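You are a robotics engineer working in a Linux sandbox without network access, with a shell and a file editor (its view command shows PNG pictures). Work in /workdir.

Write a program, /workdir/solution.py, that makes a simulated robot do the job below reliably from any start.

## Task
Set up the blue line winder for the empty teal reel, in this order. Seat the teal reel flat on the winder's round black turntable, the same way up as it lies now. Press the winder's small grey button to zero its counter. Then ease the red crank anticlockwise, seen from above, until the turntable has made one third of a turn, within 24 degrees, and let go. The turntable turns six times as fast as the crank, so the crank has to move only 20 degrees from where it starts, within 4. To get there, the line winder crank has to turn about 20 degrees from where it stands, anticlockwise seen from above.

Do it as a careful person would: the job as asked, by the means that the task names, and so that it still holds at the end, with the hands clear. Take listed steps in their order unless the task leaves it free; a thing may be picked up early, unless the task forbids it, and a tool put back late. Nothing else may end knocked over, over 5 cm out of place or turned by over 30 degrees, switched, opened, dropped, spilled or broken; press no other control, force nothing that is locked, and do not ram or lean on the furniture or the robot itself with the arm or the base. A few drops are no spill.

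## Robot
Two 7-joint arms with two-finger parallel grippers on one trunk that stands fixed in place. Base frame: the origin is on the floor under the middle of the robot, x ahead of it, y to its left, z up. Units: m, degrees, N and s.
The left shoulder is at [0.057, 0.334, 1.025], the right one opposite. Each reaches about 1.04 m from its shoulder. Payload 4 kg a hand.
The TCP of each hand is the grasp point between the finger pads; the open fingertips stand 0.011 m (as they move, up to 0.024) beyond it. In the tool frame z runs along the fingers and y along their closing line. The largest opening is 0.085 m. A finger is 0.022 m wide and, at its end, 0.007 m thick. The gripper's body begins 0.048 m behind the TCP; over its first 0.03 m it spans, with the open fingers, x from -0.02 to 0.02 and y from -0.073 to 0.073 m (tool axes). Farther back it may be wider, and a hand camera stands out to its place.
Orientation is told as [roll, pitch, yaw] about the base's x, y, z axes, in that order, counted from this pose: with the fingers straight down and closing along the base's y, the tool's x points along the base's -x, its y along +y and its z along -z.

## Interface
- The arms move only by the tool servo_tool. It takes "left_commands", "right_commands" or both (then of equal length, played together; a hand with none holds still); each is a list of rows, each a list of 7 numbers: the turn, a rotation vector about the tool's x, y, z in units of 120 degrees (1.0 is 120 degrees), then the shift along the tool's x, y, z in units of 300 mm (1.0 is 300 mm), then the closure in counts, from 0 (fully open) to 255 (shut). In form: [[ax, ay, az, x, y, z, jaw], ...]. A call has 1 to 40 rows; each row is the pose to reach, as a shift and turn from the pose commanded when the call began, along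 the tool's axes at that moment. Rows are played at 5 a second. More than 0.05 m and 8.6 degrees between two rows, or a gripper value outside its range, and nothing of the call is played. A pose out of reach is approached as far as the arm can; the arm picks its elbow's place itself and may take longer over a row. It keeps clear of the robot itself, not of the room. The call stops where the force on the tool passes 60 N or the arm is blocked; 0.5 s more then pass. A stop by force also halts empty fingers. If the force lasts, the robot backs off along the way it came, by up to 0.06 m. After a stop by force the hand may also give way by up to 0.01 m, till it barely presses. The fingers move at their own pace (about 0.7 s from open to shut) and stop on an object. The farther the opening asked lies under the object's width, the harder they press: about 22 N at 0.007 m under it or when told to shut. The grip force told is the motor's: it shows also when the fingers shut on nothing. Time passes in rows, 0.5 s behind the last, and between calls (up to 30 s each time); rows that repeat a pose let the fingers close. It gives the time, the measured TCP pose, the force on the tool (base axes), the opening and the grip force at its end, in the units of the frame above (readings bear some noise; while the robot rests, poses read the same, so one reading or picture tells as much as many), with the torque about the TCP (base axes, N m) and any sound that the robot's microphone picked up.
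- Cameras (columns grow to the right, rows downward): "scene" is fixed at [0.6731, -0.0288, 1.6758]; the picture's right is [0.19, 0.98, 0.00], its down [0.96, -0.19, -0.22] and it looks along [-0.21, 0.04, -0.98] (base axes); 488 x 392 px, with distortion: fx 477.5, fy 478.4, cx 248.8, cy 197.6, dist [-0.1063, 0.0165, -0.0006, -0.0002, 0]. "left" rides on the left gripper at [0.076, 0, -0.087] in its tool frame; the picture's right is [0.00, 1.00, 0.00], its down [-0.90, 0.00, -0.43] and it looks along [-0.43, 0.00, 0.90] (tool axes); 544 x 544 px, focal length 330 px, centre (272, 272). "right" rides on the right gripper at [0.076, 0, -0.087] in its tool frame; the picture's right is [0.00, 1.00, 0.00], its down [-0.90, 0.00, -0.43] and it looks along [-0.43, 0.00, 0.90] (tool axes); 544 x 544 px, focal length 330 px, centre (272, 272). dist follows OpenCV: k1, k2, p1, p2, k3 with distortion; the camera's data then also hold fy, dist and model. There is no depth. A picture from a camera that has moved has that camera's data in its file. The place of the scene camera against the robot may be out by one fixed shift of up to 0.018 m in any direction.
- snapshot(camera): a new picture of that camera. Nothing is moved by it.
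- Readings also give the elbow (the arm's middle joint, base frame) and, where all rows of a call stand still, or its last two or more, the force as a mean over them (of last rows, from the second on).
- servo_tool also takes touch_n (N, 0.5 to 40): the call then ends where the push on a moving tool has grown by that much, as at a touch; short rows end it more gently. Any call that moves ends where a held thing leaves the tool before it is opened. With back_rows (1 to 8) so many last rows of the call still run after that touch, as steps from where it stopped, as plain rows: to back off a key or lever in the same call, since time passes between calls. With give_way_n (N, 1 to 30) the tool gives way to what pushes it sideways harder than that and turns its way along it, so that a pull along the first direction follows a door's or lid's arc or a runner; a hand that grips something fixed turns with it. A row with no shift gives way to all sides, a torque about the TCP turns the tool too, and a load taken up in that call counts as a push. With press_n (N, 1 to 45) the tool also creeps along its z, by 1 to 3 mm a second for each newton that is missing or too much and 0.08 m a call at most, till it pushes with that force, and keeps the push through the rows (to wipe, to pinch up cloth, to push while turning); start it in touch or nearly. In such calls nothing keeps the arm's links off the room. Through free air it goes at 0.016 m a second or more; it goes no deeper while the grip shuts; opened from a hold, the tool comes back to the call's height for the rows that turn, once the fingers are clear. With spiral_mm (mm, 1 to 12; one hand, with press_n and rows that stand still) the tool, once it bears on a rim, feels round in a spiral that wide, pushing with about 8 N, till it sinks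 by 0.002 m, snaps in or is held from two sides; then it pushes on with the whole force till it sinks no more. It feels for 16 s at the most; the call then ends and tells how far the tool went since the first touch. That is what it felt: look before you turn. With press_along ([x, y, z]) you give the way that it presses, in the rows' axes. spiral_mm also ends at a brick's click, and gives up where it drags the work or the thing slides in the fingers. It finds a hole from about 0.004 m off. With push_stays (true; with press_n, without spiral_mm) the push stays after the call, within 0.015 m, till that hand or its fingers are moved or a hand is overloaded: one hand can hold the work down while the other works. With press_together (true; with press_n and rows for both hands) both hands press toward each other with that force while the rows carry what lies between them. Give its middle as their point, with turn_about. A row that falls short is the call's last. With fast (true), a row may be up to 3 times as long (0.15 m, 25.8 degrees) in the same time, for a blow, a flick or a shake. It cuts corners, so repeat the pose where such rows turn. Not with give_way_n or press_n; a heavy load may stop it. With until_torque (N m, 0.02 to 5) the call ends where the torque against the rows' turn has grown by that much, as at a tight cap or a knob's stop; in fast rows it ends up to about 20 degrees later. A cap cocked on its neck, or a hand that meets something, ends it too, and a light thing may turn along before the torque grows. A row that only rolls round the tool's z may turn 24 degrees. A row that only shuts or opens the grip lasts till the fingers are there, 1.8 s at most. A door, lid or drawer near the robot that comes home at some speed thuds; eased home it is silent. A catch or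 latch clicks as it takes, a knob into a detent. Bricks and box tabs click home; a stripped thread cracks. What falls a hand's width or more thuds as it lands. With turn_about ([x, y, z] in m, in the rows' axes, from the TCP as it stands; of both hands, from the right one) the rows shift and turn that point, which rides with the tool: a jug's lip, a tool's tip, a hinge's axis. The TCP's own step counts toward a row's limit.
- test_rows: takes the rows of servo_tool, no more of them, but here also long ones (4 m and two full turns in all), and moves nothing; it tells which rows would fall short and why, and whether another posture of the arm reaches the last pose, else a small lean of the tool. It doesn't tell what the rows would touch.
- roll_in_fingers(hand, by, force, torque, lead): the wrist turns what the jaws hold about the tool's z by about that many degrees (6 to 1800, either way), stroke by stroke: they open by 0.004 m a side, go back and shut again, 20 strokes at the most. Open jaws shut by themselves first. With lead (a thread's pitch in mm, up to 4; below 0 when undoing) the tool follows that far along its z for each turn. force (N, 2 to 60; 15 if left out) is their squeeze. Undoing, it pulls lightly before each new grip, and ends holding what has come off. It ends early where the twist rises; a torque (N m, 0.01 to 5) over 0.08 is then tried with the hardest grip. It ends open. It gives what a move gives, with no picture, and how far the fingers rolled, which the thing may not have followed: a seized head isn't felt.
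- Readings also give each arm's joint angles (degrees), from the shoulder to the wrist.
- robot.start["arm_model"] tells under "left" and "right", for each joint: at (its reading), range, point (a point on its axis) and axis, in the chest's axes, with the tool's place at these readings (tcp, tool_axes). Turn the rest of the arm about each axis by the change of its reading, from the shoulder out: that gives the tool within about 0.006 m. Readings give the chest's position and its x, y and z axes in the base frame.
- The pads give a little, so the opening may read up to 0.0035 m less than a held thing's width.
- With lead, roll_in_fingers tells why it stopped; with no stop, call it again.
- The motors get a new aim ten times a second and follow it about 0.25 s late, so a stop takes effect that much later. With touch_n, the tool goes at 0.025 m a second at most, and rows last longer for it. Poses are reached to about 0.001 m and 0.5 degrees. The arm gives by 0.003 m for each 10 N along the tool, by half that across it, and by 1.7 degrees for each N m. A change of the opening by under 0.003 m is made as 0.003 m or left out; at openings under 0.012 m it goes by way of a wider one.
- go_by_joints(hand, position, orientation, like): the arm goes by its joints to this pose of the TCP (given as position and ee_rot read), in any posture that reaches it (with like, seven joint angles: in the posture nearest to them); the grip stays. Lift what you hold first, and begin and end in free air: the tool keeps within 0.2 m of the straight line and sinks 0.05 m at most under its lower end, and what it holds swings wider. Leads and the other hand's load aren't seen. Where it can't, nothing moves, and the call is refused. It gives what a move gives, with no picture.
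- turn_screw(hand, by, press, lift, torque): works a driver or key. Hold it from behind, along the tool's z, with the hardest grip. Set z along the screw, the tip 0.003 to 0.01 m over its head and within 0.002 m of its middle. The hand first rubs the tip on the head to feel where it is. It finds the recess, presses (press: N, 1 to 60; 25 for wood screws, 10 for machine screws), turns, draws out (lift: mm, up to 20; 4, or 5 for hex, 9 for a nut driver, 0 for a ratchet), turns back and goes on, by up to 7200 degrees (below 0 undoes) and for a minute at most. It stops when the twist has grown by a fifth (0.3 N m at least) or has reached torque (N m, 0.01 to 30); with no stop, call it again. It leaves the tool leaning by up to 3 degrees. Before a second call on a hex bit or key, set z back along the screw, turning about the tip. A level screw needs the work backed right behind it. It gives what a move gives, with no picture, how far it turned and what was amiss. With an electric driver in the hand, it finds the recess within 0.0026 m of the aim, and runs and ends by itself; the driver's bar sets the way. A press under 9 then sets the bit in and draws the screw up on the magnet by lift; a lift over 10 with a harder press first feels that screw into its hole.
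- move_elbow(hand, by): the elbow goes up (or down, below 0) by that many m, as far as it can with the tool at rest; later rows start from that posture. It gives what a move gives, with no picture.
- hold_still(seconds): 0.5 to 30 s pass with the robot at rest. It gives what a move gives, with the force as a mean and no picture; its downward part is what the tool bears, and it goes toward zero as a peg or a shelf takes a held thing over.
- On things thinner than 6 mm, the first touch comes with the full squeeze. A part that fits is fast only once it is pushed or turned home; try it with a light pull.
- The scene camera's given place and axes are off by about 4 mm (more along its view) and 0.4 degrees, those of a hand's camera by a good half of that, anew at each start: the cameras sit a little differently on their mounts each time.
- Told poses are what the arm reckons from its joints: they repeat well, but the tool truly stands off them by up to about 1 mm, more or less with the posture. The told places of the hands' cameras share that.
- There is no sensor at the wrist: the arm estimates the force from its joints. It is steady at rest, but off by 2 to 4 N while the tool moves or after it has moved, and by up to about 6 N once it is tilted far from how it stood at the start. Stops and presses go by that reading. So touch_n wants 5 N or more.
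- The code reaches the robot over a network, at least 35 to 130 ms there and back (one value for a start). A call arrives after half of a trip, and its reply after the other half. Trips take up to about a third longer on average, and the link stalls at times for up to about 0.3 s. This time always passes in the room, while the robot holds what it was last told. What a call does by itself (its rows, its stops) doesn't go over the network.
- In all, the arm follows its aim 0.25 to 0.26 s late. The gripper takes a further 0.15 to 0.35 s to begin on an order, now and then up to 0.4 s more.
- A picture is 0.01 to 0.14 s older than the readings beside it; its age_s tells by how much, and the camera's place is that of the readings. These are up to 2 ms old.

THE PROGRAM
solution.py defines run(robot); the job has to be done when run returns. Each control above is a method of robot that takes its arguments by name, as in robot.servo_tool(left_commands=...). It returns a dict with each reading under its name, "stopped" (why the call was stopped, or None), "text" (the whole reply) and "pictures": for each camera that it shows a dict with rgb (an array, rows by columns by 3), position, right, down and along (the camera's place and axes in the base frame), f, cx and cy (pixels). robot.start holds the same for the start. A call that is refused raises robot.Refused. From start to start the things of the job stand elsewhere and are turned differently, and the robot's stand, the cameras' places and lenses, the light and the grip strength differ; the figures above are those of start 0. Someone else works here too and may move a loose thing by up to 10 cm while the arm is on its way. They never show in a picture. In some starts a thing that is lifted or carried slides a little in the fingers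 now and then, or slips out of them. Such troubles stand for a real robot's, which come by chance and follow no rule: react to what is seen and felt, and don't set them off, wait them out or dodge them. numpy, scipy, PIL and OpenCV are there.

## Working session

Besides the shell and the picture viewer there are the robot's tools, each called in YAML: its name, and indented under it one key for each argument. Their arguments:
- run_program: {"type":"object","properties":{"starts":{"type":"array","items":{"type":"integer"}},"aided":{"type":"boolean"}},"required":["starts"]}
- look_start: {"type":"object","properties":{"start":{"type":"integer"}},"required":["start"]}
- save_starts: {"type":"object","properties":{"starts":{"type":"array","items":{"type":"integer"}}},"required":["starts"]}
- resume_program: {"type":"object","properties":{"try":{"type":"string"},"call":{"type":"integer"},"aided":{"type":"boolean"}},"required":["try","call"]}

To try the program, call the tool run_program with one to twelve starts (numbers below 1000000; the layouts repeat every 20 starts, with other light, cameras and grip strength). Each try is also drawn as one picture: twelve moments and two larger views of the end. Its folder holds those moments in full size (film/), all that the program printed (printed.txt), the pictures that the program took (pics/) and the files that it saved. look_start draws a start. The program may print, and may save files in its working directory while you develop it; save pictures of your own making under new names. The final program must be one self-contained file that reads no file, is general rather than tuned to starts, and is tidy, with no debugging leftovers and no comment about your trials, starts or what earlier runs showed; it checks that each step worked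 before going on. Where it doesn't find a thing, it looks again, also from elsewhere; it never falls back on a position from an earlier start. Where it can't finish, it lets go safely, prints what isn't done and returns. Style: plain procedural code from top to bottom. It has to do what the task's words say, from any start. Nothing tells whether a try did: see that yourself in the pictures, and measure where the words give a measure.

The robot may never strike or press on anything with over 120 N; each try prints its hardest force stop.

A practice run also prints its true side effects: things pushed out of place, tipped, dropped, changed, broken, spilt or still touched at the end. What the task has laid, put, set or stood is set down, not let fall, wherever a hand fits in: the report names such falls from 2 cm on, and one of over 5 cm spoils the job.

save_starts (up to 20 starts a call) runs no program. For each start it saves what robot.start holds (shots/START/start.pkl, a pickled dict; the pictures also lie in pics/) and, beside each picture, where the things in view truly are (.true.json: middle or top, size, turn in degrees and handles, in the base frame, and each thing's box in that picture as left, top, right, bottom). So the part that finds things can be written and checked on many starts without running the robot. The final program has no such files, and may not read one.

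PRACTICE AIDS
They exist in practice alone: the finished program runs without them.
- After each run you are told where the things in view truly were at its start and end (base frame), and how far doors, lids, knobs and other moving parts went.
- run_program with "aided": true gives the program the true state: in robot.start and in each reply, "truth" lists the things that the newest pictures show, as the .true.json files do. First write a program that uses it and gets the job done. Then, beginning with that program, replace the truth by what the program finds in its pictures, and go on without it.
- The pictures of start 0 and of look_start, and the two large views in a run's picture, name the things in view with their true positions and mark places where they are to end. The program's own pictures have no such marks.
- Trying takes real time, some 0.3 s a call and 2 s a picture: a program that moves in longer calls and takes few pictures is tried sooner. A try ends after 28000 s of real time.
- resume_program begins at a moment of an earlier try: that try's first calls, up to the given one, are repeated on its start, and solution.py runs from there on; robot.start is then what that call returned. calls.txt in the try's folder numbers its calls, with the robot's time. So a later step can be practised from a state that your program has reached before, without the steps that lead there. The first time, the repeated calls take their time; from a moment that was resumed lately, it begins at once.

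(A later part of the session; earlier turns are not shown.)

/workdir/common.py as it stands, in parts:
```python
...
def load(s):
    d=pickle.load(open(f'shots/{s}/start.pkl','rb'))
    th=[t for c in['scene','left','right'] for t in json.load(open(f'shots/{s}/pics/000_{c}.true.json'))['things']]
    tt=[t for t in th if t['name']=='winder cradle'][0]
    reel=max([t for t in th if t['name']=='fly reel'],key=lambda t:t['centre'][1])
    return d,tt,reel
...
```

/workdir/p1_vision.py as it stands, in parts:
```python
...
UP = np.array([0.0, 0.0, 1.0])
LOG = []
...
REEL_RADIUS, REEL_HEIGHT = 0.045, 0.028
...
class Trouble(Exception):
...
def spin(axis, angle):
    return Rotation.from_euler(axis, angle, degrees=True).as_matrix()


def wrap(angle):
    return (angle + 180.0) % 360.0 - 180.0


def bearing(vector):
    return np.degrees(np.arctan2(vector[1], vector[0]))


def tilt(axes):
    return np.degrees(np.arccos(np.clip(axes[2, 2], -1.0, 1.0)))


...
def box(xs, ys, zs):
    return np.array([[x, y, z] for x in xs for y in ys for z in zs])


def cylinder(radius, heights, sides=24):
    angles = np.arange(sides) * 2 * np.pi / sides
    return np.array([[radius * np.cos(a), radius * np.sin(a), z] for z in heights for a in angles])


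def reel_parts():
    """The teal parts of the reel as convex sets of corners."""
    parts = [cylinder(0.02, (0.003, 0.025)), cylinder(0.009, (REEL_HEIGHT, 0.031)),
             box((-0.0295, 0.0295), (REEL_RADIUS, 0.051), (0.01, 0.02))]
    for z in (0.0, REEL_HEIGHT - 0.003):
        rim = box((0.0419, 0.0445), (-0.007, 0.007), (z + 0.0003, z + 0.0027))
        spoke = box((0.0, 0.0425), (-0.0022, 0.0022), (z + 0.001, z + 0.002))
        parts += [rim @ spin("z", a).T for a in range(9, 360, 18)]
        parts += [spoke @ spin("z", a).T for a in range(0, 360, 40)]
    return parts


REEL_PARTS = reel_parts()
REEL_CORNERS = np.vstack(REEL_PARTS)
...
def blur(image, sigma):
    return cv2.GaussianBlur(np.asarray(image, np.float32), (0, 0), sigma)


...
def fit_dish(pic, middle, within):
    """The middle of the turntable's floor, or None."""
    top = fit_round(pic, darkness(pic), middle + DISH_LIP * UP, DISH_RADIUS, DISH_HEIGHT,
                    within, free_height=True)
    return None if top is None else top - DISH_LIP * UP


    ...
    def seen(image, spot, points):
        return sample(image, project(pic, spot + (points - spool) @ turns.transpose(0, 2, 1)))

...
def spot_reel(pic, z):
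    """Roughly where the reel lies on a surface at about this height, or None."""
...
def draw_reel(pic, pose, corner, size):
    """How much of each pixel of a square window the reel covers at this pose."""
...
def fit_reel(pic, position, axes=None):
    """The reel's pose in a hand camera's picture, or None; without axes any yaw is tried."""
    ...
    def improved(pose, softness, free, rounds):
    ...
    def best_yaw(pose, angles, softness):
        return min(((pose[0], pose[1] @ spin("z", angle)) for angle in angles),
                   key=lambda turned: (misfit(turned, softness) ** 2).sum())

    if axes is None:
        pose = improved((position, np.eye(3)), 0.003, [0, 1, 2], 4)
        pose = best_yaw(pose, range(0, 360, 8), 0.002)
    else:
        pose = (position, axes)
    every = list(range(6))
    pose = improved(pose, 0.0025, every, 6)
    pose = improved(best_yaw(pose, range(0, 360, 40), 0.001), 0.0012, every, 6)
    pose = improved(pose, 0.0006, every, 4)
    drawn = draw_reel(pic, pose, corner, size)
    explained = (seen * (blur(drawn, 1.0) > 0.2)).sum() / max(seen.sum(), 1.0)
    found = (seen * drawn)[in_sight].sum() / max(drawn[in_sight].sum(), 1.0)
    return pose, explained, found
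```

View /workdir/view/m.png

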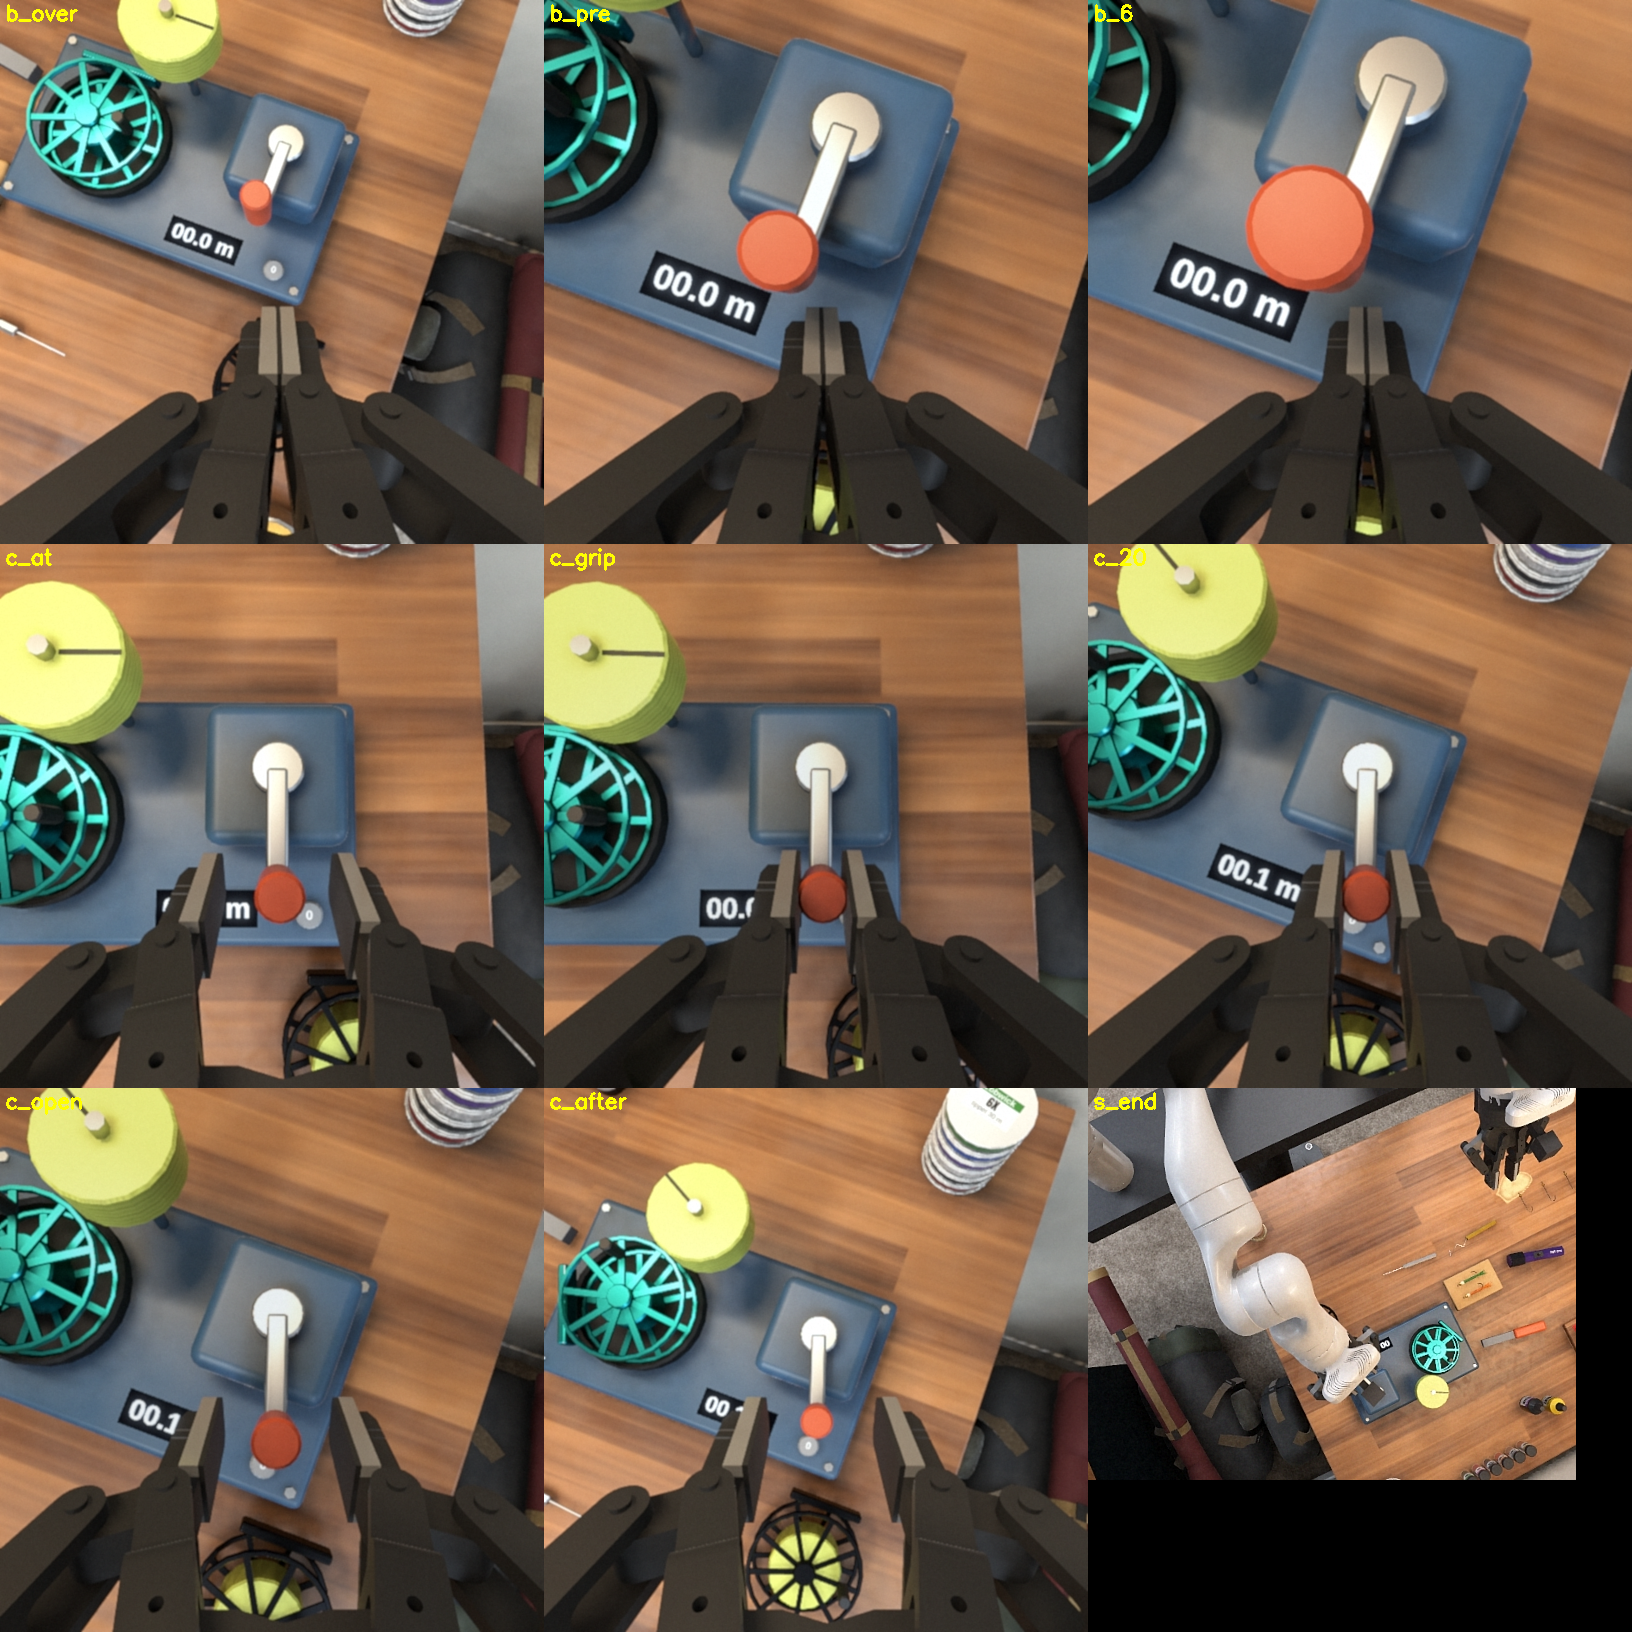

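```bash
cd /workdir && python - <<'E'
s=open('p1_vision.py').read()
a=s.index('def reel_parts():'); b=s.index('REEL_PARTS = reel_parts()')
s=s[:a]+'''def reel_parts():
    """The teal parts of the reel as convex sets of corners."""
    parts = [cylinder(0.019, (0.003, 0.025)), cylinder(0.009, (REEL_HEIGHT, 0.031)),
             box((-0.0286, 0.0286), (0.0445, 0.0499), (0.0107, 0.0199))]
    for z in (0.0027, 0.0265):
        rim = box((0.0409, 0.0439), (-0.0068, 0.0068), (z,))
        spoke = box((0.0, 0.0429), (-0.0019, 0.0019), (z - 0.0006, z + 0.0006))
        parts += [rim @ spin("z", a).T for a in range(9, 360, 18)]
        parts += [spoke @ spin("z", a).T for a in range(0, 360, 40)]
    return parts


'''+s[b:]
open('p1_vision.py','w').write(s)
E
cat > exp1.py <<'E'

import pickle
DOWN=np.diag([-1.,1.,-1.])
def leaning(h): return spin("z",h)@spin("y",-30)@DOWN@spin("z",180)
B=SimpleNamespace()
def pose(): return np.array(B.r[B.h+'_position']),Rotation.from_euler('xyz',B.r[B.h+'_ee_rot'],degrees=True).as_matrix()@DOWN
def note(r,tag=''):
    h=B.h
    ex=[l[:70] for l in r['text'].split('\n') if not l.startswith(('left_','right_','chest','time_s'))]
    p,R=pose()
    print(f"t={r['time_s']}",tag,'err',np.round((p-B.aim[0])*1000,1),np.round(Rotation.from_matrix(R@B.aim[1].T).as_rotvec(degrees=True),1),'F',r[h+'_wrist_force'],'w',r[h+'_width'],'q',np.round(r[h+'_joint angles']).astype(int).tolist(),ex)
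def move(p=None,R=None,w=None,step=0.04,hold=1,tag='',**kw):
    p0,R0=B.aim
    p=p0 if p is None else np.array(p); R=R0 if R is None else R
    if w is not None: B.jaw=int(round(255*(1-w/0.085)))
    rv=Rotation.from_matrix(R0.T@R).as_rotvec(degrees=True); d=R0.T@(p-p0)
    n=int(max(1,np.ceil(np.linalg.norm(d)/step),np.ceil(np.linalg.norm(rv)/7.5)))
    rows=[list(map(float,np.r_[rv/120*(i/n),d/0.3*(i/n),B.jaw])) for i in range(1,n+1)]
    B.r=B.robot.servo_tool(**{B.h+'_commands':rows+[rows[-1]]*hold},**kw)
    B.aim=(p,R)
    if B.r['stopped']:
        u=(p-p0)/np.linalg.norm(p-p0); B.aim=(p0+u*((pose()[0]-p0)@u),R)
    note(B.r,tag+' '+str(np.round(B.aim[0],4)))
def snap(name):
    r=B.robot.snapshot(camera=B.h); p=r['pictures'][B.h]
    pickle.dump({'pic':p,'truth':r.get('truth'),'r':{k:v for k,v in r.items() if k!='pictures'}},open(name+'.pkl','wb'))
    for t in r['truth']:
        if t['name']=='fly reel' and t['centre'][1]>0.03 or t['name']=='line winder cradle': print('      ',name,{k:v for k,v in t.items() if k in('name','centre','yaw','tilt','now','foot_top_z')})
    return p
def run(robot):
    B.robot=robot; B.r=robot.start; B.h=h='left'; B.jaw=0
    W=np.array([0.72,0.13,0.794]); knob=np.array([0.575,0.039,0.788])
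    like=list(B.r[h+'_joint angles']); like[6]-=180
    B.r=robot.go_by_joints(hand=h,position=[0.5,0.25,1.1],orientation=[0,30,180],like=like)
    B.aim=(np.array([0.5,0.25,1.1]),leaning(0)); note(B.r,'joints')
    R=leaning(0); PIN=np.array([-0.008,0,0.024])
    move(W+[-0.06,0,0.08],w=0.085); snap('dish')
    move(knob+[-0.05,0.03,0.07]); snap('reel')
    move(knob-R@PIN+0.03*UP,w=0.026); snap('pre')
    move(knob-R@PIN-0.01*UP,step=0.002,hold=0,touch_n=5)
    move(B.aim[0]+0.002*UP)
    move(w=0,hold=3); snap('grip')
    p0=B.aim[0]; d=W-[0.575,0.07,0.76]
    move(p0+0.048*UP,step=0.012)
    move(p0+d+0.014*UP,step=0.015)
    for k in range(5):
        move(p0+d+0.009*UP,step=0.002,tag='cyc'); move(p0+d+0.014*UP,step=0.002,tag='cyc')
    for k,off in enumerate([(0,0),(2,0),(-2,0),(0,2),(0,-2),(4,0),(-4,0),(0,4),(0,-4)]):
        o=np.array([*off,0])*0.001
        move(p0+d+o+0.014*UP,step=0.004,tag=str(off)); snap('hov%d'%k)
        move(p0+d+o-0.008*UP,step=0.002,hold=0,touch_n=5); print('   dz',round((pose()[0]-p0-d)[2]*1000,1)); snap('low%d'%k)
        move(p0+d+o+0.014*UP,step=0.004)
    o=np.array([0,0.003,0])
    move(p0+d+o+0.014*UP,step=0.004)
    move(p0+d+o-0.008*UP,step=0.002,hold=0,touch_n=5)
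    move(w=0.026,hold=3); snap('open')
    move(B.aim[0]+0.04*UP,step=0.015); move(W+[-0.06,0,0.08],w=0.085); snap('after')
E
cat p1_vision.py exp1.py > solution.py
```

```text
(no output)
```

run_program:
  starts: [10]
  aided: true

```text
start 10: the program ran to its end; ended at 96 s after 75 calls; force stops 0; side effects: none; picture: runs/007_start10/film.png
truly, at the start (base frame, m): fly reel middle [0.578, 0.07, 0.783], turned -90.0 degrees; winder cradle top [0.72, 0.13, 0.794], turned -90.0 degrees; line winder zero button middle [0.665, -0.03, 0.792], slid to -0.0 (shut 0.0, open 0.003); line winder crank middle [0.709, -0.01, 0.854], turned to 0.0 degrees (shut 0.0, open 360.0); dubbing pick middle [0.544, 0.17, 0.764], turned -95.0 degrees; resin head fly middle [0.624, 0.268, 0.775], turned -90.0 degrees; line wax tin middle [0.45, -0.1, 0.77], turned -90.0 degrees; wax applicator middle [0.34, -0.09, 0.78], turned -90.0 degrees; whip finisher middle [0.553, 0.317, 0.764], turned -86.0 degrees; resin head fly middle [0.652, 0.268, 0.775], turned -90.0 degrees; cork pad middle [0.64, 0.27, 0.766], turned -90.0 degrees; fly reel middle [0.578, -0.06, 0.783], turned -90.0 degrees; line winder cradle middle [0.72, 0.13, 0.794], turned to 0.0 degrees (shut 0.0, open 360.0); line winder supply spool middle [0.78, 0.08, 0.854], turned to 0.0 degrees (shut 0.0, open 360.0); ultraviolet torch switch middle [0.645, 0.418, 0.792], turned to -18.0 degrees (shut -18.0, open 18.0); bead head hook middle [0.532, 0.465, 0.762], turned -180.0 degrees
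truly, at the end (base frame, m): fly reel middle [0.712, 0.132, 0.824], turned -70.0 degrees; winder cradle top [0.72, 0.13, 0.794], turned -78.0 degrees; line winder zero button middle [0.665, -0.03, 0.792], slid to -0.0 (shut 0.0, open 0.003); line winder crank middle [0.709, -0.011, 0.854], turned to 2.0 degrees (shut 0.0, open 360.0); line winder cradle middle [0.72, 0.13, 0.794], turned to 11.8 degrees (shut 0.0, open 360.0); line winder supply spool middle [0.78, 0.08, 0.854], turned to 15.7 degrees (shut 0.0, open 360.0); dubbing pick middle [0.544, 0.17, 0.764], turned -95.0 degrees; resin head fly middle [0.652, 0.268, 0.775], turned -90.0 degrees; resin head fly middle [0.624, 0.268, 0.775], turned -90.0 degrees; cork pad middle [0.64, 0.27, 0.766], turned -90.0 degrees; fly reel middle [0.578, -0.06, 0.783], turned -90.0 degrees; hook hone middle [0.77, 0.3, 0.768], turned -10.0 degrees; whip finisher middle [0.553, 0.317, 0.764], turned -86.0 degrees; resin bottle middle [0.91, 0.26, 0.798], turned -98.0 degrees; ultraviolet torch switch middle [0.645, 0.418, 0.792], turned to -18.0 degrees (shut -18.0, open 18.0); ultraviolet torch middle [0.645, 0.42, 0.773], turned -15.0 degrees
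truly, parts that move: line winder zero button slides from 0 (shut) to 3 (open) mm: -0 at the start, -0 to -0 on the way, -0 at the end; line winder crank turns from 0 (shut) to 360 (open) degrees: 0 at the start, 0 to 2.2 on the way, 2 at the end; line winder cradle turns from 0 (shut) to 360 (open) degrees: 0 at the start, -0.1 to 13.3 on the way, 11.8 at the end; line winder supply spool turns from 0 (shut) to 360 (open) degrees: 0 at the start, -0.2 to 17.8 on the way, 15.7 at the end; ultraviolet torch switch turns from -18 (shut) to 18 (open) degrees: -18 at the start, -18 to -18 on the way, -18 at the end
.2  0. ] F [-0.5, -0.4, -1.4] w 0.0086 q [26, 46, 1, 81, 26, 28, -46] ["left joints allow a turn about the tool's z of: [250.0, -190.0]"]
       hov8 {'name': 'fly reel', 'centre': [0.713, 0.125, 0.831], 'yaw': -71.0, 'tilt': 2, 'foot_top_z': [0.806, 0.857]}
       hov8 {'name': 'line winder cradle', 'centre': [0.72, 0.13, 0.794], 'now': 13.3}
t=86.1  [0.7149 0.095  0.857 ] err [ 0.2 -0.1  0. ] [ 0.1 -0.3  0.2] F [-1.1, 1.1, 0.7] w 0.0086 q [26, 46, 1, 82, 26, 27, -46] ["left joints allow a turn about the tool's z of: [250.0, -190.0]", 'stopped in row 8 (left hand): the force on the tool changed by as much']
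   dz 7.0
       low8 {'name': 'fly reel', 'centre': [0.713, 0.125, 0.825], 'yaw': -71.0, 'tilt': 2, 'foot_top_z': [0.799, 0.85]}
       low8 {'name': 'line winder cradle', 'centre': [0.72, 0.13, 0.794], 'now': 12.8}
t=87.4  [0.7149 0.095  0.864 ] err [-0.6  0.3 -0.4] [ 0.1 -0.3  0.2] F [-1.7, -0.5, -2.5] w 0.0086 q [26, 46, 1, 82, 26, 28, -46] ["left joints allow a turn about the tool's z of: [250.0, -190.0]"]
t=88.6  [0.7149 0.102  0.864 ] err [-0.5 -0.3  0. ] [ 0.  -0.3  0.1] F [-0.2, 0.0, -2.8] w 0.0086 q [25, 45, 1, 82, 26, 27, -45] ["left joints allow a turn about the tool's z of: [250.0, -190.0]"]
t=90.7  [0.7149 0.102  0.8564] err [0.5 0.3 0. ] [ 0.3 -0.3  0.1] F [-1.8, -1.2, -0.4] w 0.0086 q [25, 46, 2, 82, 26, 26, -46] ["left joints allow a turn about the tool's z of: [250.0, -200.0]", 'stopped in row 7 (left hand): the force on the tool changed by as much']
t=92.6  [0.7149 0.102  0.8564] err [0.6 0.4 0.1] [-0.2 -0.1  0.1] F [-1.8, -0.4, -1.1] w 0.0257 q [25, 46, 1, 82, 26, 26, -45] ["left joints allow a turn about the tool's z of: [250.0, -200.0]"]
       open {'name': 'fly reel', 'centre': [0.712, 0.132, 0.824], 'yaw': -70.0, 'tilt': 0, 'foot_top_z': [0.801, 0.847]}
       open {'name': 'line winder cradle', 'centre': [0.72, 0.13, 0.794], 'now': 11.8}
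t=94.1  [0.7149 0.102  0.8964] err [ 0.2 -0.  -0.7] [-0.2 -0.1  0.1] F [-0.7, 0.5, -1.9] w 0.0257 q [24, 43, -1, 80, 24, 32, -42] ["left joints allow a turn about the tool's z of: [240.0, -190.0]"]
t=95.8  [0.66  0.13  0.874] err [-0.1  0.  -0.1] [-0.1  0.3  0.3] F [-0.3, 0.6, 0.0] w 0.085 q [26, 38, 3, 95, 27, 22, -47] ["left joints allow a turn about the tool's z of: [250.0, -200.0]"]
       after {'name': 'fly reel', 'centre': [0.712, 0.132, 0.824], 'yaw': -70.0, 'tilt': 0, 'foot_top_z': [0.801, 0.847]}
       after {'name': 'line winder cradle', 'centre': [0.72, 0.13, 0.794], 'now': 11.8}
```

```bash
cd /workdir && sed -E "s/\[\"left joints allow[^\"]*\",? ?//; s/'stopped in row ([0-9]+).*/STOP\1/; s/\{'name': //; s/'centre'://; s/'foot_top_z'://" runs/007_start10/printed.txt | cut -c1-150
```

```text
t=9.0 joints err [-0.3  0.3 -0.6] [ 0.   0.1 -0.2] F [-0.4, 0.3, -0.3] w 0.085 q [4, -1, -11, 105, 10, 47, -20] []
t=11.4  [0.66  0.13  0.874] err [ 0.3  0.  -0.3] [ 0.   0.2 -0.2] F [-0.6, 1.5, -0.2] w 0.085 q [23, 38, -1, 95, 33, 23, -52] ]
       dish 'fly reel',  [0.578, 0.07, 0.783], 'yaw': -90.0, 'tilt': 0,  [0.76, 0.806]}
       dish 'line winder cradle',  [0.72, 0.13, 0.794], 'now': 0.0}
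t=13.2  [0.525 0.069 0.858] err [ 0.  -0.1  0.4] [ 0.   0.1 -0.2] F [-0.7, 0.9, -1.1] w 0.085 q [52, 32, 17, 113, 37, 15, -74] ]
       reel 'fly reel',  [0.578, 0.07, 0.783], 'yaw': -90.0, 'tilt': 0,  [0.76, 0.806]}
       reel 'line winder cradle',  [0.72, 0.13, 0.794], 'now': 0.0}
t=15.1  [0.5699 0.039  0.8428] err [-0.3 -0.2  0. ] [0.1 0.1 0. ] F [-1.1, 1.2, -0.8] w 0.0257 q [48, 39, 13, 103, 35, 19, -70] ]
       pre 'fly reel',  [0.578, 0.07, 0.783], 'yaw': -90.0, 'tilt': 0,  [0.76, 0.806]}
       pre 'line winder cradle',  [0.72, 0.13, 0.794], 'now': 0.0}
t=19.7  [0.5699 0.039  0.814 ] err [0.3 0.1 0. ] [ 0.2  0.1 -0. ] F [-1.4, -0.6, -0.4] w 0.0257 q [50, 42, 16, 104, 35, 14, -72] STOP18
t=20.7  [0.5699 0.039  0.816 ] err [-0.2  0.5  0.1] [0.1 0.1 0. ] F [-0.8, -0.1, -0.9] w 0.0257 q [50, 42, 16, 104, 35, 15, -72] ]
t=22.6  [0.5699 0.039  0.816 ] err [-0.1  0.5  0.1] [0.  0.1 0. ] F [-0.9, 0.0, -0.7] w 0.009 q [50, 42, 16, 104, 35, 14, -72] ]
       grip 'fly reel',  [0.578, 0.07, 0.783], 'yaw': -90.0, 'tilt': 0,  [0.76, 0.806]}
       grip 'line winder cradle',  [0.72, 0.13, 0.794], 'now': 0.0}
t=24.5  [0.5699 0.039  0.864 ] err [-0.3 -0.1  0. ] [0.  0.1 0. ] F [-1.8, -0.1, -2.2] w 0.009 q [47, 36, 11, 102, 33, 22, -68] ]
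t=27.5  [0.7149 0.099  0.864 ] err [-0.   0.2  0. ] [ 0.   0.1 -0. ] F [-1.1, 1.2, -1.3] w 0.009 q [24, 45, -1, 81, 28, 28, -46] ]
t=29.0 cyc [0.7149 0.099  0.859 ] err [-0.1  0.4  0.2] [0.  0.1 0. ] F [-0.6, 0.5, -1.4] w 0.009 q [24, 46, -1, 82, 28, 28, -46] ]
t=30.4 cyc [0.7149 0.099  0.864 ] err [-0.2 -0.1 -0.4] [0.  0.1 0. ] F [-1.3, 0.4, -2.7] w 0.009 q [24, 45, -1, 81, 28, 28, -46] ]
t=31.8 cyc [0.7149 0.099  0.859 ] err [-0.   0.4 -0.2] [0.1 0.1 0. ] F [-1.1, 0.1, -1.8] w 0.009 q [24, 46, -1, 82, 28, 28, -46] ]
t=33.2 cyc [0.7149 0.099  0.864 ] err [-0.  -0.2 -0.3] [0.  0.1 0. ] F [0.3, 0.0, -2.1] w 0.009 q [24, 45, -1, 81, 28, 28, -46] ]
t=34.6 cyc [0.7149 0.099  0.859 ] err [ 0.4  0.1 -0.1] [0.1 0.1 0. ] F [-0.6, 0.4, -1.2] w 0.009 q [24, 46, -1, 82, 28, 28, -46] ]
t=36.0 cyc [0.7149 0.099  0.864 ] err [ 0.3  0.2 -0.3] [0.  0.1 0. ] F [-1.2, -0.4, -2.6] w 0.009 q [24, 45, -1, 81, 28, 28, -46] ]
t=37.5 cyc [0.7149 0.099  0.859 ] err [-0.  -0.5 -0.1] [0.1 0.1 0. ] F [-1.5, 0.4, -2.1] w 0.009 q [24, 46, -1, 82, 28, 28, -46] ]
t=38.9 cyc [0.7149 0.099  0.864 ] err [0.4 0.1 0.3] [0.  0.1 0. ] F [-2.1, 0.6, -2.8] w 0.009 q [24, 45, -1, 81, 27, 28, -46] ]
t=40.3 cyc [0.7149 0.099  0.859 ] err [ 0.1 -0.1  0.1] [0.  0.1 0. ] F [-1.1, -0.6, -1.8] w 0.009 q [24, 46, 0, 82, 28, 28, -46] ]
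t=41.7 cyc [0.7149 0.099  0.864 ] err [ 0.1 -0.2 -0.2] [0.  0.1 0. ] F [-1.9, -0.6, -3.0] w 0.009 q [24, 45, -1, 81, 27, 28, -46] ]
t=42.8 (0, 0) [0.7149 0.099  0.864 ] err [-0.  -0.2 -0.5] [0.  0.1 0. ] F [-1.5, -0.7, -3.2] w 0.009 q [24, 45, -1, 81, 27, 28, -46] ]
       hov0 'fly reel',  [0.723, 0.129, 0.83], 'yaw': -90.0, 'tilt': 0,  [0.807, 0.854]}
       hov0 'line winder cradle',  [0.72, 0.13, 0.794], 'now': 0.0}
t=45.6  [0.7149 0.099  0.8506] err [ 0.3 -0.1  0. ] [0.1 0.  0. ] F [-1.3, 0.5, -1.2] w 0.009 q [25, 46, 0, 82, 28, 26, -47] STOP10
   dz 0.6
       low0 'fly reel',  [0.723, 0.13, 0.818], 'yaw': -90.0, 'tilt': 0,  [0.794, 0.841]}
       low0 'line winder cradle',  [0.72, 0.13, 0.794], 'now': -0.1}
t=47.4  [0.7149 0.099  0.864 ] err [ 0.1  0.2 -0.1] [0.  0.1 0. ] F [-0.4, -1.2, -2.7] w 0.009 q [24, 45, -1, 81, 27, 28, -46] ]
t=48.4 (2, 0) [0.7169 0.099  0.864 ] err [0.1 0.1 0.1] [0.  0.1 0. ] F [-0.6, 0.2, -1.3] w 0.009 q [24, 46, -1, 81, 27, 29, -46] ]
       hov1 'fly reel',  [0.725, 0.13, 0.831], 'yaw': -90.0, 'tilt': 0,  [0.808, 0.854]}
       hov1 'line winder cradle',  [0.72, 0.13, 0.794], 'now': -0.1}
t=50.9  [0.7169 0.099  0.8563] err [0.4 0.4 0. ] [-0.1 -0.3  0. ] F [-0.2, 0.8, -2.1] w 0.009 q [25, 46, 0, 82, 27, 27, -46] STOP9
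   dz 6.3
       low1 'fly reel',  [0.723, 0.13, 0.824], 'yaw': -83.0, 'tilt': 6,  [0.795, 0.852]}
       low1 'line winder cradle',  [0.72, 0.13, 0.794], 'now': 8.1}
t=52.3  [0.7169 0.099  0.864 ] err [0.3 0.1 0.6] [-0.   0.1  0.1] F [-0.2, -0.8, -2.6] w 0.009 q [24, 46, -1, 81, 27, 29, -46] ]
t=53.5 (-2, 0) [0.7129 0.099  0.864 ] err [-0.3  0.1  0.4] [0.1 0.1 0. ] F [-0.5, 1.0, -2.5] w 0.009 q [25, 45, 0, 82, 27, 28, -46] ]
       hov2 'fly reel',  [0.718, 0.13, 0.831], 'yaw': -82.0, 'tilt': 5,  [0.804, 0.859]}
       hov2 'line winder cradle',  [0.72, 0.13, 0.794], 'now': 8.1}
t=55.8  [0.7129 0.099  0.8566] err [0.6 0.1 0. ] [0.2 0.1 0.1] F [-1.7, -0.2, -0.3] w 0.009 q [25, 46, 0, 82, 27, 27, -46] STOP7
   dz 6.6
       low2 'fly reel',  [0.716, 0.13, 0.824], 'yaw': -80.0, 'tilt': 1,  [0.8, 0.848]}
       low2 'line winder cradle',  [0.72, 0.13, 0.794], 'now': 8.9}
t=57.3  [0.7129 0.099  0.864 ] err [ 0.3  0.1 -0.1] [0.1 0.1 0.1] F [-1.0, 0.3, -2.1] w 0.009 q [25, 45, 0, 82, 27, 28, -46] ]
t=58.3 (0, 2) [0.7149 0.101  0.864 ] err [-0.3 -0.1 -0.6] [0.1 0.1 0. ] F [-0.8, -0.2, -1.5] w 0.009 q [24, 45, 0, 82, 27, 28, -46] ]
       hov3 'fly reel',  [0.717, 0.132, 0.831], 'yaw': -80.0, 'tilt': 1,  [0.807, 0.855]}
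       hov3 'line winder cradle',  [0.72, 0.13, 0.794], 'now': 9.0}
t=60.8  [0.7149 0.101  0.8559] err [ 1.3 -0.5  0. ] [ 0.2 -0.2  0. ] F [-1.5, 0.4, -1.8] w 0.009 q [25, 46, 0, 82, 27, 27, -46] STOP9
   dz 5.9
       low3 'fly reel',  [0.718, 0.131, 0.824], 'yaw': -78.0, 'tilt': 2,  [0.799, 0.848]}
       low3 'line winder cradle',  [0.72, 0.13, 0.794], 'now': 10.1}
t=62.3  [0.7149 0.101  0.864 ] err [ 0.6 -0.1  0.5] [ 0.1 -0.2  0.1] F [-1.0, 0.4, -2.4] w 0.009 q [24, 45, 0, 82, 27, 28, -46] ]
t=63.5 (0, -2) [0.7149 0.097  0.864 ] err [0.6 0.2 0.6] [ 0.1 -0.2  0.1] F [-0.5, 0.6, -2.2] w 0.009 q [25, 45, 0, 81, 27, 28, -46] ]
       hov4 'fly reel',  [0.717, 0.128, 0.832], 'yaw': -78.0, 'tilt': 2,  [0.807, 0.856]}
       hov4 'line winder cradle',  [0.72, 0.13, 0.794], 'now': 10.9}
t=65.8  [0.7149 0.097  0.8568] err [0.9 0.  0. ] [ 0.  -0.2  0. ] F [-0.6, 0.6, -0.1] w 0.009 q [25, 46, 1, 82, 27, 27, -46] STOP8
   dz 6.8
       low4 'fly reel',  [0.717, 0.127, 0.824], 'yaw': -77.0, 'tilt': 2,  [0.799, 0.848]}
       low4 'line winder cradle',  [0.72, 0.13, 0.794], 'now': 12.0}
t=67.2  [0.7149 0.097  0.864 ] err [ 0.2  0.6 -0.3] [ 0.1 -0.2  0.1] F [-1.1, 0.0, -2.3] w 0.009 q [25, 45, 0, 82, 27, 28, -46] ]
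t=68.4 (4, 0) [0.7189 0.099  0.864 ] err [0.4 0.  0. ] [ 0.1 -0.2  0.1] F [-0.6, -0.5, -2.5] w 0.009 q [24, 46, 0, 81, 26, 28, -45] ]
       hov5 'fly reel',  [0.72, 0.129, 0.831], 'yaw': -77.0, 'tilt': 2,  [0.807, 0.856]}
       hov5 'line winder cradle',  [0.72, 0.13, 0.794], 'now': 11.3}
t=70.8  [0.7189 0.099  0.8564] err [0.6 0.  0. ] [ 0.1 -0.2  0.1] F [-0.8, 0.9, 0.9] w 0.009 q [25, 46, 0, 81, 27, 27, -46] STOP7
   dz 6.4
       low5 'fly reel',  [0.719, 0.13, 0.823], 'yaw': -75.0, 'tilt': 2,  [0.798, 0.849]}
       low5 'line winder cradle',  [0.72, 0.13, 0.794], 'now': 11.3}
t=72.1  [0.7189 0.099  0.864 ] err [ 0.2  0.4 -0.6] [ 0.1 -0.2  0.1] F [-1.6, 0.4, -2.4] w 0.0086 q [25, 46, 0, 81, 26, 28, -45] ]
t=73.6 (-4, 0) [0.7109 0.099  0.864 ] err [-0.2 -0.5 -0.9] [ 0.1 -0.2  0.1] F [-0.1, 0.1, -2.0] w 0.0086 q [25, 45, 1, 83, 26, 27, -46] ]
       hov6 'fly reel',  [0.71, 0.129, 0.83], 'yaw': -73.0, 'tilt': 2,  [0.805, 0.856]}
       hov6 'line winder cradle',  [0.72, 0.13, 0.794], 'now': 11.8}
t=75.9  [0.7109 0.099  0.8567] err [ 1.  -0.2  0. ] [ 0.  -0.2  0. ] F [-1.2, -0.5, -0.2] w 0.0086 q [26, 46, 1, 83, 27, 26, -46] STOP8
   dz 6.7
       low6 'fly reel',  [0.71, 0.129, 0.824], 'yaw': -72.0, 'tilt': 3,  [0.799, 0.85]}
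       low6 'line winder cradle',  [0.72, 0.13, 0.794], 'now': 13.0}
t=77.3  [0.7109 0.099  0.864 ] err [ 0.2 -0.3 -0.2] [ 0.1 -0.2  0.1] F [-1.2, 0.4, -2.8] w 0.0086 q [25, 45, 1, 82, 26, 27, -46] ]
t=78.6 (0, 4) [0.7149 0.103  0.864 ] err [-0.   0.1  0. ] [ 0.1 -0.2  0.1] F [-1.5, -0.6, -2.3] w 0.0086 q [25, 45, 0, 82, 26, 27, -45] ]
       hov7 'fly reel',  [0.713, 0.133, 0.831], 'yaw': -72.0, 'tilt': 3,  [0.806, 0.857]}
       hov7 'line winder cradle',  [0.72, 0.13, 0.794], 'now': 11.8}
t=80.8  [0.7149 0.103  0.8562] err [ 0.2 -0.2  0. ] [ 0.3 -0.2  0.1] F [-1.0, -0.7, 0.3] w 0.0086 q [25, 46, 1, 82, 26, 27, -46] STOP7
   dz 6.2
       low7 'fly reel',  [0.713, 0.133, 0.824], 'yaw': -71.0, 'tilt': 2,  [0.798, 0.85]}
       low7 'line winder cradle',  [0.72, 0.13, 0.794], 'now': 12.9}
t=82.2  [0.7149 0.103  0.864 ] err [ 0.1  0.4 -0.5] [ 0.1 -0.2  0.1] F [-0.9, 0.5, -2.4] w 0.0086 q [25, 45, 1, 82, 26, 27, -45] ]
t=83.6 (0, -4) [0.7149 0.095  0.864 ] err [ 0.1  0.4 -0.3] [ 0.  -0.2  0. ] F [-0.5, -0.4, -1.4] w 0.0086 q [26, 46, 1, 81, 26, 28, -46] ]
       hov8 'fly reel',  [0.713, 0.125, 0.831], 'yaw': -71.0, 'tilt': 2,  [0.806, 0.857]}
       hov8 'line winder cradle',  [0.72, 0.13, 0.794], 'now': 13.3}
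t=86.1  [0.7149 0.095  0.857 ] err [ 0.2 -0.1  0. ] [ 0.1 -0.3  0.2] F [-1.1, 1.1, 0.7] w 0.0086 q [26, 46, 1, 82, 26, 27, -46] STOP8
   dz 7.0
       low8 'fly reel',  [0.713, 0.125, 0.825], 'yaw': -71.0, 'tilt': 2,  [0.799, 0.85]}
       low8 'line winder cradle',  [0.72, 0.13, 0.794], 'now': 12.8}
t=87.4  [0.7149 0.095  0.864 ] err [-0.6  0.3 -0.4] [ 0.1 -0.3  0.2] F [-1.7, -0.5, -2.5] w 0.0086 q [26, 46, 1, 82, 26, 28, -46] ]
t=88.6  [0.7149 0.102  0.864 ] err [-0.5 -0.3  0. ] [ 0.  -0.3  0.1] F [-0.2, 0.0, -2.8] w 0.0086 q [25, 45, 1, 82, 26, 27, -45] ]
t=90.7  [0.7149 0.102  0.8564] err [0.5 0.3 0. ] [ 0.3 -0.3  0.1] F [-1.8, -1.2, -0.4] w 0.0086 q [25, 46, 2, 82, 26, 26, -46] STOP7
t=92.6  [0.7149 0.102  0.8564] err [0.6 0.4 0.1] [-0.2 -0.1  0.1] F [-1.8, -0.4, -1.1] w 0.0257 q [25, 46, 1, 82, 26, 26, -45] ]
       open 'fly reel',  [0.712, 0.132, 0.824], 'yaw': -70.0, 'tilt': 0,  [0.801, 0.847]}
       open 'line winder cradle',  [0.72, 0.13, 0.794], 'now': 11.8}
t=94.1  [0.7149 0.102  0.8964] err [ 0.2 -0.  -0.7] [-0.2 -0.1  0.1] F [-0.7, 0.5, -1.9] w 0.0257 q [24, 43, -1, 80, 24, 32, -42] ]
t=95.8  [0.66  0.13  0.874] err [-0.1  0.  -0.1] [-0.1  0.3  0.3] F [-0.3, 0.6, 0.0] w 0.085 q [26, 38, 3, 95, 27, 22, -47] ]
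       after 'fly reel',  [0.712, 0.132, 0.824], 'yaw': -70.0, 'tilt': 0,  [0.801, 0.847]}
       after 'line winder cradle',  [0.72, 0.13, 0.794], 'now': 11.8}
```

```bash
cd /workdir && python - <<'E'
s=open('p1_vision.py').read()
a=s.index("    every = list(range(6))"); 
s=s[:a]+'''    every = list(range(6))
    pose = improved(pose, 0.003, [0, 1, 2, 5], 5)
    pose = improved(pose, 0.0018, every, 6)
    pose = improved(best_yaw(pose, range(0, 360, 40), 0.001), 0.001, every, 6)
    pose = improved(pose, 0.0006, every, 4)
    drawn = draw_reel(pic, pose, corner, size)
    explained = (seen * (blur(drawn, 1.0) > 0.2)).sum() / max(seen.sum(), 1.0)
    found = (seen * drawn)[in_sight].sum() / max(drawn[in_sight].sum(), 1.0)
    LOG.append((round(explained, 2), round(found, 2)))
    return pose if explained > 0.85 and found > 0.5 else None
'''
open('p1_vision.py','w').write(s)
E
cat > t5.py <<'E'
from p1_vision import *
import pickle,time
np.set_printoptions(precision=1,suppress=True,linewidth=150)
def L(run,n): return pickle.load(open(f'runs/{run}/{n}.pkl','rb'))
def truth(d):
    t=[t for t in d['truth'] if t['name']=='fly reel' and t['centre'][1]>0][0]
    ax=spin('z',t['yaw'])
    return np.array([*t['centre'][:2],t['centre'][2]-0.023])-ax@[0,0.003,0],ax,t['tilt']
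run='007_start10'
W=np.array([0.72,0.13,0.794])
print('dish',(fit_dish(L(run,'dish')['pic'],W+0.002,0.01)-W)*1000,LOG[-1])
for n in 'reel pre grip'.split()+[f'{a}{k}' for k in range(9) for a in('hov','low')]+['open','after']:
    d=L(run,n); p=d['pic']; T=truth(d); t=time.time()
    if n in('reel','after'): pose=fit_reel(p,spot_reel(p,T[0][2]+0.005))
    else: pose=fit_reel(p,T[0]+[0.004,-0.003,0.003],T[1]@spin('z',8))
    if pose is None: print(n,None,LOG[-1]); continue
    print(n,'err',(pose[0]-T[0])*1000,'yaw %.1f tilt %.1f/%d'%(wrap(bearing(pose[1][:,0])-bearing(T[1][:,0])),tilt(pose[1]),T[2]),LOG[-1],'%.2fs'%(time.time()-t))
E
python t5.py
```

```text
dish [-2.1 -1.4  1.7] 1.0
reel err [-2.  -1.4  0.4] yaw -0.2 tilt 0.3/0 (np.float32(1.0), np.float32(0.93)) 0.21s
pre err [-1.7 -1.4  1. ] yaw -0.1 tilt 0.3/0 (np.float32(1.0), np.float32(0.95)) 0.09s
grip err [-1.7 -0.9  0.8] yaw -0.1 tilt 0.4/0 (np.float32(1.0), np.float32(0.95)) 0.14s
hov0 err [-1.9 -0.6  1.4] yaw 0.3 tilt 0.5/0 (np.float32(0.95), np.float32(0.94)) 0.16s
low0 err [-1.2 -1.4  0.7] yaw 0.2 tilt 0.2/0 (np.float32(0.95), np.float32(0.95)) 0.16s
hov1 err [-1.5 -1.5  1.1] yaw 0.4 tilt 0.9/0 (np.float32(0.96), np.float32(0.93)) 0.17s
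low1 err [ 0.5 -1.1  0.5] yaw 0.4 tilt 6.0/6 (np.float32(0.97), np.float32(0.99)) 0.18s
hov2 err [ 0.7 -1.2  1.4] yaw -0.6 tilt 5.6/5 (np.float32(0.97), np.float32(0.99)) 0.19s
low2 err [-2.5 -1.2  1.1] yaw 0.3 tilt 1.6/1 (np.float32(0.94), np.float32(0.94)) 0.15s
hov3 err [-1.9 -1.5  0.4] yaw 0.4 tilt 1.7/1 (np.float32(0.95), np.float32(0.96)) 0.16s
low3 err [-2.8 -0.6  0.7] yaw -0.4 tilt 2.3/2 (np.float32(0.94), np.float32(0.97)) 0.15s
hov4 err [-2.9 -1.2  1. ] yaw 0.2 tilt 2.8/2 (np.float32(0.95), np.float32(0.97)) 0.16s
low4 err [-2.3 -0.7  1. ] yaw -0.2 tilt 2.4/2 (np.float32(0.94), np.float32(0.97)) 0.16s
hov5 err [-2.  -0.8  1.2] yaw 0.0 tilt 2.5/2 (np.float32(0.94), np.float32(0.94)) 0.21s
low5 err [-2.2 -1.8  1.4] yaw -0.5 tilt 3.1/2 (np.float32(0.93), np.float32(0.95)) 0.20s
hov6 err [-2.8 -1.3  2.1] yaw 0.6 tilt 3.4/2 (np.float32(0.94), np.float32(0.95)) 0.20s
low6 err [-2.8 -1.3  1.8] yaw 0.1 tilt 3.2/3 (np.float32(0.93), np.float32(0.92)) 0.15s
hov7 err [-2.6 -1.1  1.7] yaw 0.1 tilt 3.3/3 (np.float32(0.95), np.float32(0.96)) 0.20s
low7 err [-2.5 -1.1  1.4] yaw -0.1 tilt 2.7/2 (np.float32(0.94), np.float32(0.97)) 0.16s
hov8 err [-3.  -0.7  1.8] yaw 0.1 tilt 3.2/2 (np.float32(0.94), np.float32(0.91)) 0.21s
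low8 err [-2.6 -1.3  1.2] yaw 0.3 tilt 2.9/2 (np.float32(0.93), np.float32(0.96)) 0.19s
open err [-1.5 -0.7  1.4] yaw -0.1 tilt 0.5/0 (np.float32(0.95), np.float32(0.98)) 0.17s
after err [-2.3 -0.9  1.7] yaw -0.2 tilt 1.8/0 (np.float32(0.94), np.float32(0.96)) 0.26s
```

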